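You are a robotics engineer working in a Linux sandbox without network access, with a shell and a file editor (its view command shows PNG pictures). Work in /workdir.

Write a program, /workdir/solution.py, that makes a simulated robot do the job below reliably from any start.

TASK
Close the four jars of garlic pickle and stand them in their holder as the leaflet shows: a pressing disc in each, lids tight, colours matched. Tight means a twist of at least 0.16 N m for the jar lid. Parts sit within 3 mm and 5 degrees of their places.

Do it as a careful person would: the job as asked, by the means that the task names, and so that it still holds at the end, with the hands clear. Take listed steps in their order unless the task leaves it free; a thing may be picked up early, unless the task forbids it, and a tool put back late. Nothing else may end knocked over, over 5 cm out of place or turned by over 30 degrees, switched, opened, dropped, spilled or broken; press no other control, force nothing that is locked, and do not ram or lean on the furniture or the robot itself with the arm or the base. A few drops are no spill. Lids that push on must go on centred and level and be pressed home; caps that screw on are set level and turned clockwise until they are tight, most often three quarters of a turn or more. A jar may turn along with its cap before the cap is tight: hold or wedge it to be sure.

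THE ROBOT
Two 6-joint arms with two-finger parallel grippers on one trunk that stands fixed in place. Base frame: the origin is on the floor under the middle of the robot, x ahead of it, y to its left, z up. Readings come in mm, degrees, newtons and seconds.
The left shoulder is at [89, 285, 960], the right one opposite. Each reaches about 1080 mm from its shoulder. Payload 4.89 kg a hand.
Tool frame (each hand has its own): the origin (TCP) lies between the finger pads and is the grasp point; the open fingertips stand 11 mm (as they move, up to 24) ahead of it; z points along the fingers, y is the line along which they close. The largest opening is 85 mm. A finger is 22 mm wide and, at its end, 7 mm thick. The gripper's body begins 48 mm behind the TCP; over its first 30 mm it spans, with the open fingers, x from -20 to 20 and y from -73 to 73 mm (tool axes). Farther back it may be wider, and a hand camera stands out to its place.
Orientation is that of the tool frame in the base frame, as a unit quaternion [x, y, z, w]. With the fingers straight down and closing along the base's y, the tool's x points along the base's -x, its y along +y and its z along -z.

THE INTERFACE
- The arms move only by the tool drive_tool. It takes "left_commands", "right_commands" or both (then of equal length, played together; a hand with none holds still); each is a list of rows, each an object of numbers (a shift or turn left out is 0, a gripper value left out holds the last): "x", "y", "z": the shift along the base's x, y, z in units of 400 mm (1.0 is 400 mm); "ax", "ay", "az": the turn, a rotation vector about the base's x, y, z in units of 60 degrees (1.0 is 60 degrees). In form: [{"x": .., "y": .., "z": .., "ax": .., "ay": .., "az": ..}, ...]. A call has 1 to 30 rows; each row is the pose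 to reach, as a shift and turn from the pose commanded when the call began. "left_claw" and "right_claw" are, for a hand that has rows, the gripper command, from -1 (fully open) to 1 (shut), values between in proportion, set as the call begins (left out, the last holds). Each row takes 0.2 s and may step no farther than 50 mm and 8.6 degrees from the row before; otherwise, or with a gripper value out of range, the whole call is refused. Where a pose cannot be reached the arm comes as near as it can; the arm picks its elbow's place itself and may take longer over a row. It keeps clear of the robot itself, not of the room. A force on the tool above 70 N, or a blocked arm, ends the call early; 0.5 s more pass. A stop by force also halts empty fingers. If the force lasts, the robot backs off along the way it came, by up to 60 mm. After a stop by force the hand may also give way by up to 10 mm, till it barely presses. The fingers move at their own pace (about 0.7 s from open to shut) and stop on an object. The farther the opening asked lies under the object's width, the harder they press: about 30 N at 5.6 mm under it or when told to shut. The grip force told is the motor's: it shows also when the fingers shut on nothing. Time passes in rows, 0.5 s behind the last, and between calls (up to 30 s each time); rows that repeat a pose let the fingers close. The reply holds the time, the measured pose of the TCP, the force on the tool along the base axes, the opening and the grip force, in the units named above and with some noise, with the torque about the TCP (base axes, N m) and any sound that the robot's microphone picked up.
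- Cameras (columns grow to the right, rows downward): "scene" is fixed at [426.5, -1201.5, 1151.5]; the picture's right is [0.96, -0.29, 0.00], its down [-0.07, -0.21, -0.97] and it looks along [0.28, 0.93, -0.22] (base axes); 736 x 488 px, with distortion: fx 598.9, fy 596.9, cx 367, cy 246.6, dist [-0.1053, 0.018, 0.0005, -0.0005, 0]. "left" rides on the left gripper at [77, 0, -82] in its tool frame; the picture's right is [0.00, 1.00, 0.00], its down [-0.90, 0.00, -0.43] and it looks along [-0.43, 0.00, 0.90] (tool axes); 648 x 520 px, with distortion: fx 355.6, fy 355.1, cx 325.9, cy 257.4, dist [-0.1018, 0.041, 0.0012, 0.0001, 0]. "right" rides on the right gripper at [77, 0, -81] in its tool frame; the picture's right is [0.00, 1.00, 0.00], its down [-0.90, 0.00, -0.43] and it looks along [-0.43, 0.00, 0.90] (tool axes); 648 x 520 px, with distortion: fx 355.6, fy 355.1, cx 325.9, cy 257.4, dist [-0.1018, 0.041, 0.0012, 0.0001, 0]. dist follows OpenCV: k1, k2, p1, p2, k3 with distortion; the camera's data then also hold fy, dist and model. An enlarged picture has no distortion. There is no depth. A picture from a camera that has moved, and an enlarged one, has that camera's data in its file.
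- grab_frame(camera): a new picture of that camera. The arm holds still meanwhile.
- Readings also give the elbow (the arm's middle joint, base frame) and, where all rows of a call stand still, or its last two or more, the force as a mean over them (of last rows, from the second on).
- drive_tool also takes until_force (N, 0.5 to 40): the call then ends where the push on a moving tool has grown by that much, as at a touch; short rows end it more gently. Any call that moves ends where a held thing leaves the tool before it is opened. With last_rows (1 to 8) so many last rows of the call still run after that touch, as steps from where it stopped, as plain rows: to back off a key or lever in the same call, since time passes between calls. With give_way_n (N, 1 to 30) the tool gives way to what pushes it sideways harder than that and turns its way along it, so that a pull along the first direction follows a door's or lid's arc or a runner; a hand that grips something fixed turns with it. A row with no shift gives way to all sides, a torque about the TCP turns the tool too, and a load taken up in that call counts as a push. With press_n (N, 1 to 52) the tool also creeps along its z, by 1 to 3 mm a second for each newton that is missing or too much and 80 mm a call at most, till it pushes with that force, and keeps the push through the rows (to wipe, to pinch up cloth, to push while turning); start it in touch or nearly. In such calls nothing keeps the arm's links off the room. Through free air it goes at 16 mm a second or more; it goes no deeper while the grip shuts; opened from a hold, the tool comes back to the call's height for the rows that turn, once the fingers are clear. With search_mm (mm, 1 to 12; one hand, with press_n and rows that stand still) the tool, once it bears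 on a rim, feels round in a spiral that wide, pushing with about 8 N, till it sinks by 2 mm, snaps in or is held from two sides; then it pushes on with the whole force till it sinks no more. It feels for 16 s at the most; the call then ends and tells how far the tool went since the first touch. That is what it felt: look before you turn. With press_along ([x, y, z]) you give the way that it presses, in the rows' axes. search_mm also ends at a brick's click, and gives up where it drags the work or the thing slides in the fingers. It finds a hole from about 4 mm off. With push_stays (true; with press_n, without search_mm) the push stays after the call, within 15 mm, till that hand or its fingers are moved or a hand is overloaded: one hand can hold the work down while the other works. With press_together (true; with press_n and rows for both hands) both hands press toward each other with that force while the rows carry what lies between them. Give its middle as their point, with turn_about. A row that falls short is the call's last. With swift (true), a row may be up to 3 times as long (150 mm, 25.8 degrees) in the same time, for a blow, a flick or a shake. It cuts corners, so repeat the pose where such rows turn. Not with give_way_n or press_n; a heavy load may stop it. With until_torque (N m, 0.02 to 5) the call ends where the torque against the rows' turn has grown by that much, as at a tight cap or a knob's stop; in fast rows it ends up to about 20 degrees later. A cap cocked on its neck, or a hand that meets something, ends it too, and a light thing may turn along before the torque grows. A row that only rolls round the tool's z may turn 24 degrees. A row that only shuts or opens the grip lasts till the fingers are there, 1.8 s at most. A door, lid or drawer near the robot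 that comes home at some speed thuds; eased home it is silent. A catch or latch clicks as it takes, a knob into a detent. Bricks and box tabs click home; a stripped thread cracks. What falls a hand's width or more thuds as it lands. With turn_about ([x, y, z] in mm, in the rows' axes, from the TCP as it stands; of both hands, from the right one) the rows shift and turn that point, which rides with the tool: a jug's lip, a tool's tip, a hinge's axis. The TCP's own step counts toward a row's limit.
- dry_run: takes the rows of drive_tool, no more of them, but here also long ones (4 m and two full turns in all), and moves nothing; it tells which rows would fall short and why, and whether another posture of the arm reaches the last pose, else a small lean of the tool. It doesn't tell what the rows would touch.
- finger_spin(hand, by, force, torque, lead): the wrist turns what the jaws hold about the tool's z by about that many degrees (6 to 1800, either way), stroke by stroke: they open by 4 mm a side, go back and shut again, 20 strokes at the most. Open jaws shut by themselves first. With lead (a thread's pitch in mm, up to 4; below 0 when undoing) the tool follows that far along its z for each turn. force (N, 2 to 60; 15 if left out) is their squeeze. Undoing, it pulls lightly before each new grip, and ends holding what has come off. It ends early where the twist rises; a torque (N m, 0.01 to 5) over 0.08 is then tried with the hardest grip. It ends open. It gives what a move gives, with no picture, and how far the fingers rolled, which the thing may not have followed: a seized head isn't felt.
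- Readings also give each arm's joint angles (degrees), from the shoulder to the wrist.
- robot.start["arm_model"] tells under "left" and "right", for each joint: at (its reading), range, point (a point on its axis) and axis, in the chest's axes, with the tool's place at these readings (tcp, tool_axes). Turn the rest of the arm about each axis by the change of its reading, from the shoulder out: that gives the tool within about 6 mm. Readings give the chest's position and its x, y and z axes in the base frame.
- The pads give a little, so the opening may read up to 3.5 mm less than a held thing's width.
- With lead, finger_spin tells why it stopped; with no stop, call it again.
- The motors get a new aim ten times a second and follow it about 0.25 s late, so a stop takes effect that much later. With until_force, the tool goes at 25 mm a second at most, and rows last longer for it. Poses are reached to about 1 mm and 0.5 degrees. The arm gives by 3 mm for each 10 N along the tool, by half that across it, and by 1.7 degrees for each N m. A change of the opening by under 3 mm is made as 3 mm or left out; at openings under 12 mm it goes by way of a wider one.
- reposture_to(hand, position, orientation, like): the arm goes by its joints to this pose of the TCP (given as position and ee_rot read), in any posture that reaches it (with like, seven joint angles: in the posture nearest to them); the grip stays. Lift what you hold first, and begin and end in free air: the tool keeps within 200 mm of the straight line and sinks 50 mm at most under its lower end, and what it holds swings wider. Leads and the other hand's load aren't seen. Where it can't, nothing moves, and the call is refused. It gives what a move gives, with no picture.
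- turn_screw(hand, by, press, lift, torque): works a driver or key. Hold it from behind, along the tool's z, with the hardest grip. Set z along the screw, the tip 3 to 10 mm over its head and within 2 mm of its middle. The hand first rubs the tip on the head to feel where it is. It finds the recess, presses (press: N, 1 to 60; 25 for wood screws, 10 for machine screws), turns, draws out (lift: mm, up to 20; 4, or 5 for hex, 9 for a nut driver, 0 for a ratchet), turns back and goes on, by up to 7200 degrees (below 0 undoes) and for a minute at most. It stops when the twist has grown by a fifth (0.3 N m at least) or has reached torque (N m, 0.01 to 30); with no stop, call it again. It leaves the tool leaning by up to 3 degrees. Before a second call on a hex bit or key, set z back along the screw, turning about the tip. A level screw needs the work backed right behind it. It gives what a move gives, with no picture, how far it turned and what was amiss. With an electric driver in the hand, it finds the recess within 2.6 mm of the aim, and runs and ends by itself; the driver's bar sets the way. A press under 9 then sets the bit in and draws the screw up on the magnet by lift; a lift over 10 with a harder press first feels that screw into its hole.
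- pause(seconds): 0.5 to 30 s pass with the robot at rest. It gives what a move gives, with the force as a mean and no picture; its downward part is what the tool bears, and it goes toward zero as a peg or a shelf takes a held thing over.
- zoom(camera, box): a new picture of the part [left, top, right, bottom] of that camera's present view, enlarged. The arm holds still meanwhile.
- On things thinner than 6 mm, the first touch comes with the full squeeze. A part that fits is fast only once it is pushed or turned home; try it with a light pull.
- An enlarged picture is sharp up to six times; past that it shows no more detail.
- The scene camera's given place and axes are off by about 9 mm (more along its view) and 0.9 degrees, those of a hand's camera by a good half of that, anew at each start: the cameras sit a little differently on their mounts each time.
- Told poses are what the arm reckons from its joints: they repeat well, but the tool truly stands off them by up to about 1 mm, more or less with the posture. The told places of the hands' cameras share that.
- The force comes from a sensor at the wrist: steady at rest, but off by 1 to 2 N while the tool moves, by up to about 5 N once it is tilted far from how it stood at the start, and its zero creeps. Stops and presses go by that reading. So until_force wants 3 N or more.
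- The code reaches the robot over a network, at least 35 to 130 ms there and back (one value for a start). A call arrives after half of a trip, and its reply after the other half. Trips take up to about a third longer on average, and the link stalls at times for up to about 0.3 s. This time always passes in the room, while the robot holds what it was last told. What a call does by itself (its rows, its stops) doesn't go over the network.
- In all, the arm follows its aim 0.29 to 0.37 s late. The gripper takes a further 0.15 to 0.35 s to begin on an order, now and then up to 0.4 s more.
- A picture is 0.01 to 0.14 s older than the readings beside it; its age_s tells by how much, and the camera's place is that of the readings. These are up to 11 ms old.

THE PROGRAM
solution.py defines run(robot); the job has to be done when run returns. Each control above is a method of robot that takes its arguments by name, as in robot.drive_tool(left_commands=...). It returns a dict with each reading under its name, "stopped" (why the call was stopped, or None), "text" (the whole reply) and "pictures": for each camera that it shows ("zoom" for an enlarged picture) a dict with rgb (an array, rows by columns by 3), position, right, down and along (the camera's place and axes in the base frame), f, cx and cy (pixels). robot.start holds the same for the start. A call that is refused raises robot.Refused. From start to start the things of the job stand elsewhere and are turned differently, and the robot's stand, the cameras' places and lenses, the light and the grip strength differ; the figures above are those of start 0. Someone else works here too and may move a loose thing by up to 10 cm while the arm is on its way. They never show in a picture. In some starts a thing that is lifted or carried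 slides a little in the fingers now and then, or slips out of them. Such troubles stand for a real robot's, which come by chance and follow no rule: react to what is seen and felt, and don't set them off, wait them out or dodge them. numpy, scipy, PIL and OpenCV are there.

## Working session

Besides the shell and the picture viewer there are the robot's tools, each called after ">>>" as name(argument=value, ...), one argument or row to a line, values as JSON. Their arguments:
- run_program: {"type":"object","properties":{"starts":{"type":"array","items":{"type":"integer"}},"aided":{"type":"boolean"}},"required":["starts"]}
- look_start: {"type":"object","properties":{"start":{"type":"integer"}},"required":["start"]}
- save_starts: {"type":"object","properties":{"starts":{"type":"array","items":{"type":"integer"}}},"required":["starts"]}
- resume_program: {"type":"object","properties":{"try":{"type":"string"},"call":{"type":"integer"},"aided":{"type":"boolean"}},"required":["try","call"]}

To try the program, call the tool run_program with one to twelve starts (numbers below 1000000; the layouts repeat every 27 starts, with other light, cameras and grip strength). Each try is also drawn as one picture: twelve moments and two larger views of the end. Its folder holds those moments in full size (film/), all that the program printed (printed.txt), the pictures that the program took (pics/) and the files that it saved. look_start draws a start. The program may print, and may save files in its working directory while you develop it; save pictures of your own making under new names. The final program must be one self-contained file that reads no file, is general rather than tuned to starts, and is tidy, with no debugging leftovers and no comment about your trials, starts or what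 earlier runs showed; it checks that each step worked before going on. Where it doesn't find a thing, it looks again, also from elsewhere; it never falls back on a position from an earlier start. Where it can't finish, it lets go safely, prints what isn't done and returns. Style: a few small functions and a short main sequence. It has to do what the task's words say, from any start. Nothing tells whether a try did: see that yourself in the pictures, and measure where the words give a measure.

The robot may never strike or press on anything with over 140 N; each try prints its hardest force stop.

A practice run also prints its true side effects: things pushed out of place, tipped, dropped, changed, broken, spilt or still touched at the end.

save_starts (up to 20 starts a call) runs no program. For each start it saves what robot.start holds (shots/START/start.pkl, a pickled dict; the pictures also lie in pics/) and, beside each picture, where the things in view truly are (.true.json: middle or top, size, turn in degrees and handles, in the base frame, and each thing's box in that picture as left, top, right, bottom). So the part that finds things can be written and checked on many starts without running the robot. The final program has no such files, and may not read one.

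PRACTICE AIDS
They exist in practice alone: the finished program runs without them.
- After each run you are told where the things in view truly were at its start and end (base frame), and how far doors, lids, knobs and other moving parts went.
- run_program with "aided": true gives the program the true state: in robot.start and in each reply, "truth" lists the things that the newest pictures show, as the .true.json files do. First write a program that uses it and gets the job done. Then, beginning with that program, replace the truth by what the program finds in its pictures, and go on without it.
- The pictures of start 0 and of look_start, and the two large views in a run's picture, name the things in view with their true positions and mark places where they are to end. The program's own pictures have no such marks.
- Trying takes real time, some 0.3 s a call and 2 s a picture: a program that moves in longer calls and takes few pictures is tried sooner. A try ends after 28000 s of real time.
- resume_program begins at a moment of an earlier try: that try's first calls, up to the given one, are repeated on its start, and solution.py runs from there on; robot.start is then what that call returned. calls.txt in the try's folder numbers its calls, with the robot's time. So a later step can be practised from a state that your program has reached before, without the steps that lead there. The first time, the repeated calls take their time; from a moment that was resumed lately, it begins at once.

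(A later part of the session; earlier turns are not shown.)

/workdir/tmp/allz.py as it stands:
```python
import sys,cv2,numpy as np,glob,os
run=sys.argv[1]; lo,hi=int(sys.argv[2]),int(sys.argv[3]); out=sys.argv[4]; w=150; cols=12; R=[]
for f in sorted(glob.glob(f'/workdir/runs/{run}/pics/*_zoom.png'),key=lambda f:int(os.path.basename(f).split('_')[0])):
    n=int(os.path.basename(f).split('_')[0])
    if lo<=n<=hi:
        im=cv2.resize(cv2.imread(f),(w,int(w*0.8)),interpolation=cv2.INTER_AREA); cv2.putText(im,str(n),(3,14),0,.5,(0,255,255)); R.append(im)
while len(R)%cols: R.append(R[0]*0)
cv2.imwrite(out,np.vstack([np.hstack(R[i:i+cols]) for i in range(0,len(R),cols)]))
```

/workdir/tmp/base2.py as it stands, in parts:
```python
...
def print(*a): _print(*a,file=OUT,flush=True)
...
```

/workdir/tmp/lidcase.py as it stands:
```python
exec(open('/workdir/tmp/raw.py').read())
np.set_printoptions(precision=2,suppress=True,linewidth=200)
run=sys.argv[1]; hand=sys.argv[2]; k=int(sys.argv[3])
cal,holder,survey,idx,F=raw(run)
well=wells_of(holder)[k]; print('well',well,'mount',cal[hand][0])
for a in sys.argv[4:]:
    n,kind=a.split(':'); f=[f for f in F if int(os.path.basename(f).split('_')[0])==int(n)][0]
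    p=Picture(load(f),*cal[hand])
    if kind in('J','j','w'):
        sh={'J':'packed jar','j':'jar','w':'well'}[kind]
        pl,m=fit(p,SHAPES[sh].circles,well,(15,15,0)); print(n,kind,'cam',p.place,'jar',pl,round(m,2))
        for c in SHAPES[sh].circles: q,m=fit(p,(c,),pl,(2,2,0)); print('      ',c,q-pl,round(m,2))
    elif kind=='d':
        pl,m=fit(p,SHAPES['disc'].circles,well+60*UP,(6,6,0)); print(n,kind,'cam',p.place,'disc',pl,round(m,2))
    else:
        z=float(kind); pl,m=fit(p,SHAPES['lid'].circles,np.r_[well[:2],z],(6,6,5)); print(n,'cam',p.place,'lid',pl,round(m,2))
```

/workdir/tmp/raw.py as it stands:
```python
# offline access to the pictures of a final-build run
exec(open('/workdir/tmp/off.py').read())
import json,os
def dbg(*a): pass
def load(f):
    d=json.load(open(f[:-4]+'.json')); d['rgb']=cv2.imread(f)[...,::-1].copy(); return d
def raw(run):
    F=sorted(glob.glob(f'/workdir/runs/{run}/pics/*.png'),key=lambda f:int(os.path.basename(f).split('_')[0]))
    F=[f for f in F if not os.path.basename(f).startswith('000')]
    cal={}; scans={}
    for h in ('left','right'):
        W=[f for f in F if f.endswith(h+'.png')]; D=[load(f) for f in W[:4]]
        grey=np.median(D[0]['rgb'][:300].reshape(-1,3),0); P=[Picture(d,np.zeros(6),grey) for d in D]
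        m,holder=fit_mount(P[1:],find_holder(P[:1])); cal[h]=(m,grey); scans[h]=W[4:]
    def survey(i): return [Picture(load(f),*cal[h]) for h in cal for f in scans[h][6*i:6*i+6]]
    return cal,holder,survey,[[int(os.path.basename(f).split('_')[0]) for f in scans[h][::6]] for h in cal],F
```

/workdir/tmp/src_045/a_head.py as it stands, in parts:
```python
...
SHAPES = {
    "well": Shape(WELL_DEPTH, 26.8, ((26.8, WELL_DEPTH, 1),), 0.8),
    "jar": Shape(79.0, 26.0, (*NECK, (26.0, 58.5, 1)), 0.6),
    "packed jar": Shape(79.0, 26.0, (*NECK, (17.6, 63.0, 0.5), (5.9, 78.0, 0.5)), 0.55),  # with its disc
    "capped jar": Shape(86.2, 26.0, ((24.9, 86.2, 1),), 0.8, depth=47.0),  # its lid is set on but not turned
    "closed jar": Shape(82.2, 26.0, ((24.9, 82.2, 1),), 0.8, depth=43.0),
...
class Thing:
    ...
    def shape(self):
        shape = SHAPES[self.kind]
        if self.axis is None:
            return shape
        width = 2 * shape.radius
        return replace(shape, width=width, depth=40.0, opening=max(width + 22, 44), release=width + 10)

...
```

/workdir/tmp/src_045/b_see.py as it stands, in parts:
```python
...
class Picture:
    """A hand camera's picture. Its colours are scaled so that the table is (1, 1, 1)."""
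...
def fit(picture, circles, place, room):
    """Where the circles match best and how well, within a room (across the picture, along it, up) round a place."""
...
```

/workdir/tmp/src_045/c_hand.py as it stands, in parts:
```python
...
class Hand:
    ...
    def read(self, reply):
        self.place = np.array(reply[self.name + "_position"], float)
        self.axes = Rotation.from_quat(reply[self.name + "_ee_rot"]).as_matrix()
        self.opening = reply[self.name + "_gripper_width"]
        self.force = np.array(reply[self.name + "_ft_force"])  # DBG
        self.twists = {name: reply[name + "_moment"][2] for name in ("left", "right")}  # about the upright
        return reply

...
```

```bash
cd /workdir; cat > tmp/lidz.py <<'EOF'
exec(open('/workdir/tmp/raw.py').read())
run=sys.argv[1]; hand=sys.argv[2]
cal,holder,survey,idx,F=raw(run)
for h in cal: print(h,cal[h][0])
for a in sys.argv[3:]:
    n,z=a.split(':'); z=float(z); f=[f for f in F if int(os.path.basename(f).split('_')[0])==int(n)][0]
    d=load(f); p=Picture(d,*cal[hand]); H,W=d['rgb'].shape[:2]
    ray=p.axes@np.array([(W/2-d['cx'])/d['f'],(H/2-d['cy'])/d['f'],1]); g=p.place+ray*(z+7-p.place[2])/ray[2]; g[2]=z
    pl,m=fit(p,SHAPES['lid'].circles,g,(8,8,12)); print(n,(W,H),d['f'],'cam',p.place,'lid',pl,round(m,2))
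EOF
python3 tmp/lidz.py 045_start215 right 404:740 408:740 463:740 467:740 481:819 399:819;  python3 tmp/lidz.py 045_start215 left 338:740 343:740 356:819 361:740 378:819 | tail -5; cat runs/045_start215/pics/399_zoom.json runs/045_start215/pics/356_zoom.json runs/045_start215/pics/378_zoom.json; cat runs/045_start215/pics/031_right.json
```

```text
left [-3.38 -3.05 -1.27 -0.41 -0.08 -0.33]
right [-2.23 -3.19 -7.41  0.14  0.15 -0.55]
404 (648, 520) 935.0 cam [957.47 337.2  907.39] lid [931.25 357.14 746.23] 1.25
408 (648, 520) 969.9 cam [957.19 337.66 879.28] lid [931.35 357.21 745.14] 1.18
463 (648, 520) 923.0 cam [959.25 338.48 906.7 ] lid [931.57 356.97 746.36] 1.25
467 (648, 520) 964.6 cam [957.27 337.85 878.79] lid [931.89 357.52 744.91] 1.16
481 (648, 520) 1433.0 cam [ 851.45  -78.84 1031.16] lid [833.25 -53.33 825.46] 1.27
399 (648, 520) 1477.8 cam [ 879.93   40.99 1032.29] lid [859.66  15.22 820.04] 1.15
338 (648, 520) 922.8 cam [966.25 244.53 901.17] lid [938.78 264.98 740.03] 1.31
343 (648, 520) 968.6 cam [965.96 243.47 872.84] lid [939.14 265.44 739.14] 1.24
356 (648, 520) 1432.0 cam [ 938.36  127.97 1025.03] lid [911.56 149.71 818.66] 1.27
361 (648, 520) 963.9 cam [1042.86 -176.16  901.17] lid [1019.06 -203.92  735.04] 1.24
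378 (648, 520) 1478.9 cam [ 905.27  107.75 1025.94] lid [882.4   80.99 813.11] 1.19
{"position": [879.3, 37.1, 1024.9], "right": [0.7159, -0.6982, 0.0041], "down": [-0.6982, -0.7159, 0.0044], "along": [-0.0001, -0.0059, -1.0], "f": 1477.8, "cx": 308.7, "cy": 14.3, "age_s": 0.114}{"position": [933.8, 127.8, 1023.8], "right": [-0.717, -0.6971, 0.0037], "down": [-0.697, 0.717, 0.01], "along": [-0.0097, 0.0046, -0.9999], "f": 1432.0, "cx": 302.9, "cy": 25.8, "age_s": 0.124}{"position": [905.6, 103.2, 1024.7], "right": [0.7227, -0.6912, 0.002], "down": [-0.6912, -0.7226, 0.0085], "along": [-0.0044, -0.0075, -1.0], "f": 1478.9, "cx": 312.8, "cy": 22.7, "age_s": 0.117}{"position": [624.8, -55.0, 1108.2], "right": [0.0024, 1.0, -0.0019], "down": [0.757, -0.0005, 0.6535], "along": [0.6535, -0.003, -0.757], "f": 355.6, "cx": 325.9, "cy": 257.4, "fy": 355.1, "dist": [-0.1018, 0.041, 0.0012, 0.0001, 0], "model": "radial", "age_s": 0.102}
```

```bash
cd /workdir; python3 tmp/lidcase.py 045_start215 left 3 413:J 415:880 419:824 422:824 424:824 473:J 475:880 481:819; python3 tmp/lidz.py 045_start215 left 404:740 408:740 463:740 467:740; grep -n "" runs/045_start218/printed.txt; python3 tmp/allz.py 045_start218 280 385 tmp/m218.png
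```

```text
well [831.84 -52.62 746.  ] mount [-3.38 -3.05 -1.27 -0.41 -0.08 -0.33]
413 J cam [ 820.93  -22.67 1025.35] jar [832.7 -51.4 746. ] 0.81
       (19.0, 66.0, 1) [-0.09  3.21  0.  ] 0.84
       (19.2, 79.0, 1) [-0.13 -0.18  0.  ] 1.05
       (21.6, 79.0, 1) [-1.13  0.4   0.  ] 0.92
       (17.6, 63.0, 0.5) [0.18 0.85 0.  ] 1.53
       (5.9, 78.0, 0.5) [-0.38  2.07  0.  ] 0.73
415 cam [ 851.21  -80.23 1025.26] lid [833.31 -51.83 885.3 ] 0.7
419 cam [851.62 -77.31 958.36] lid [832.83 -50.73 824.34] 1.19
422 cam [853.03 -77.25 958.28] lid [834.55 -50.64 825.13] 1.19
424 cam [852.83 -76.75 958.38] lid [834.23 -50.55 824.76] 1.2
473 J cam [ 820.83  -22.78 1025.34] jar [833.11 -49.65 746.  ] 0.69
       (19.0, 66.0, 1) [-0.2  -2.91  0.  ] 0.91
       (19.2, 79.0, 1) [ 1.48 -2.22  0.  ] 0.95
       (21.6, 79.0, 1) [-0.11 -0.06  0.  ] 0.99
       (17.6, 63.0, 0.5) [ 0.86 -1.58  0.  ] 1.5
       (5.9, 78.0, 0.5) [ 0.21 -0.39  0.  ] 0.74
475 cam [ 851.42  -76.22 1025.74] lid [832.81 -48.81 885.3 ] 0.66
481 cam [ 852.33  -78.1  1025.02] lid [834.02 -50.57 819.89] 1.27
left [-3.38 -3.05 -1.27 -0.41 -0.08 -0.33]
right [-2.23 -3.19 -7.41  0.14  0.15 -0.55]
404 (648, 520) 935.0 cam [958.16 338.15 901.25] lid [931.43 359.56 740.34] 1.25
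408 (648, 520) 969.9 cam [957.86 338.56 873.13] lid [930.86 360.05 737.97] 1.22
463 (648, 520) 923.0 cam [959.95 339.38 900.56] lid [931.87 359.37 740.56] 1.24
467 (648, 520) 964.6 cam [957.95 338.77 872.65] lid [931.58 360.41 737.63] 1.2
1:Setback: the left hand did not get there: stopped in row 6 (left hand): the held thing left the tool; the commanded pose is now the measured one.
2:Setback: the red lid does not go down.
```

View /workdir/tmp/m218.png

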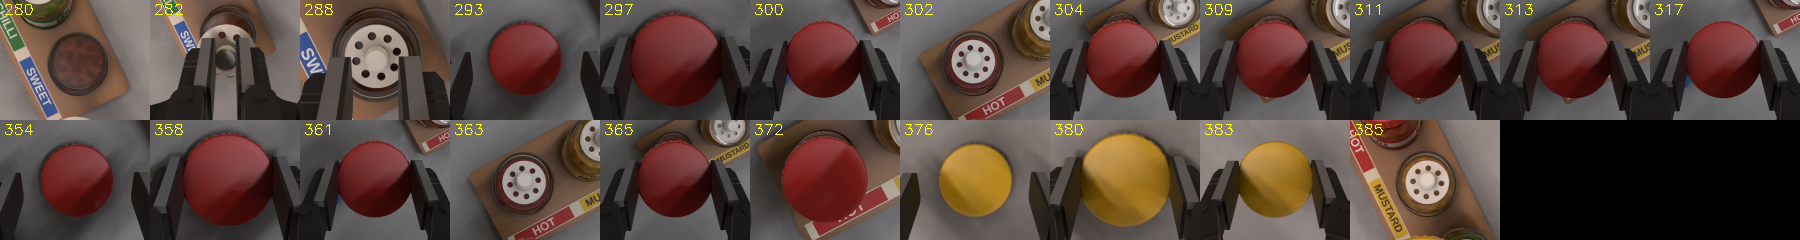

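```bash
cd /workdir; for s in $(seq 212 223); do echo "== $s: $(cmp -s runs/045_start$s/solution.py solution.py && echo same-code)"; cut -c1-130 runs/045_start$s/printed.txt | sort | uniq -c | head -8; done
cat > tmp/slips.py <<'EOF'
import glob,os,cv2,numpy as np
R=[]
for s in (215,218,221):
    F=sorted(glob.glob(f'/workdir/runs/045_start{s}/pics/*.png'),key=lambda f:int(os.path.basename(f).split('_')[0]))
    idx=[i for i in range(1,len(F)) if F[i].endswith('left.png') and F[i-1].endswith('zoom.png')]
    for i in idx[:3]:
        for f in (F[i-2],F[i-1],F[i],F[i+1],F[i+5],F[i+6],F[i+7]):
            im=cv2.resize(cv2.imread(f),(250,200),interpolation=cv2.INTER_AREA); cv2.putText(im,f'{s} '+os.path.basename(f)[:-4],(3,14),0,.5,(0,255,255)); R.append(im)
cv2.imwrite('/workdir/tmp/m.png',np.vstack([np.hstack(R[i:i+7]) for i in range(0,len(R),7)]))
EOF
python3 tmp/slips.py; md5sum solution.py
```

```text
== 212: same-code
== 213: same-code
== 214: same-code
== 215: same-code
      1 Setback: the blue lid does not go down.
      1 Setback: the left hand did not get there: stopped in row 5 (left hand): the held thing left the tool; the commanded pose is now th
== 216: same-code
      1 Setback: the green lid is not where it should be.
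== 217: same-code
      1 Not done: the blue jar lacks a disc and a lid.
      1 Not done: the green jar lacks a lid.
      1 Not done: the red jar lacks a lid.
      1 Not done: the yellow jar lacks a lid.
     21 Setback: the blue disc is not where it should be.
      1 Setback: the right hand did not get there: stopped in row 3 (right hand): the held thing left the tool; the commanded pose is now 
      1 Setback: the right hand did not get there: stopped in row 6 (right hand): the held thing left the tool; the commanded pose is now 
      1 Setback: the right hand did not get there: stopped in row 9 (right hand): the held thing left the tool; the commanded pose is now 
== 218: same-code
      1 Setback: the left hand did not get there: stopped in row 6 (left hand): the held thing left the tool; the commanded pose is now th
      1 Setback: the red lid does not go down.
== 219: same-code
      1 Setback: the yellow disc is not where it should be.
== 220: same-code
== 221: same-code
      1 Setback: the left hand did not get there: stopped in row 5 (left hand): the held thing left the tool; the commanded pose is now th
      1 Setback: the yellow closed jar is not between the fingers.
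      1 Setback: the yellow closed jar is not where it should be.
== 222: same-code
      1 Setback: the green jar is not where it should be.
== 223: same-code
1cbaae0e95bd9a3085657beb5891a63c  solution.py
```

View /workdir/tmp/m.png

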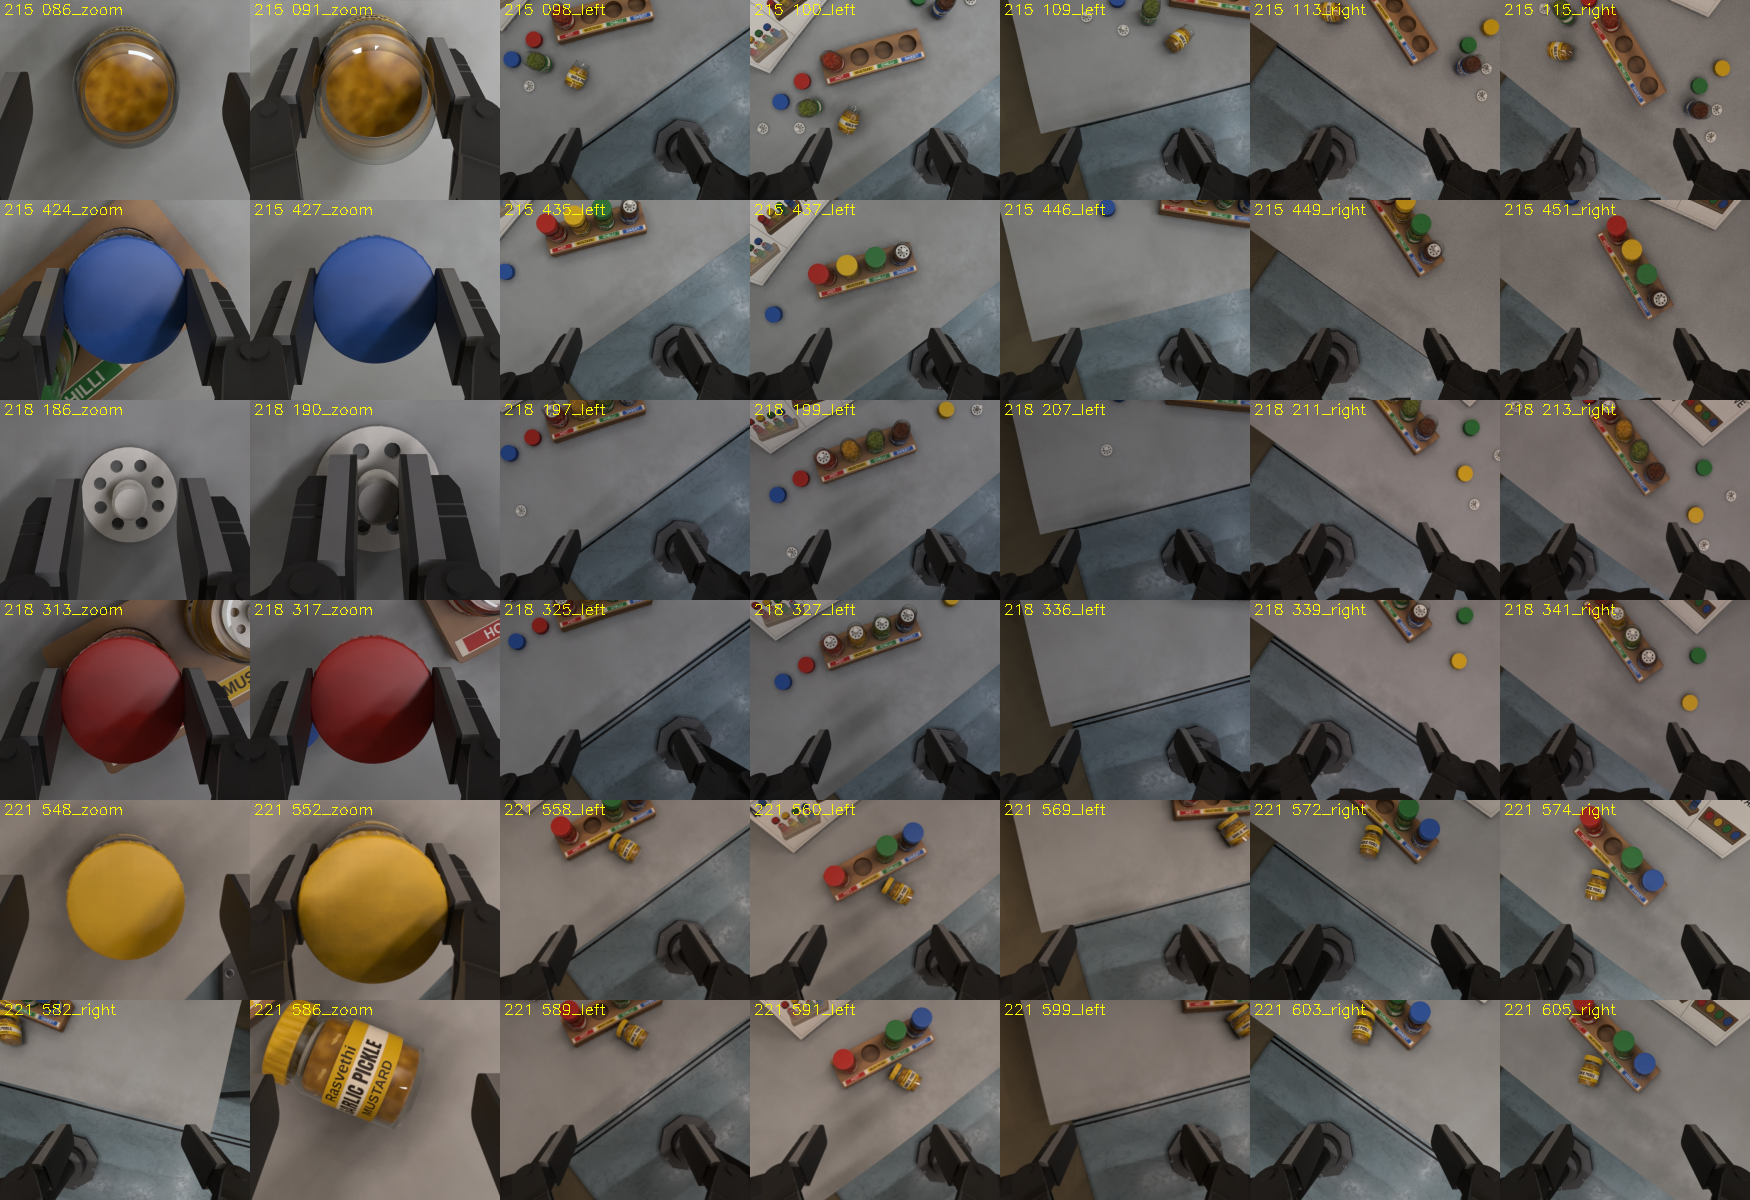

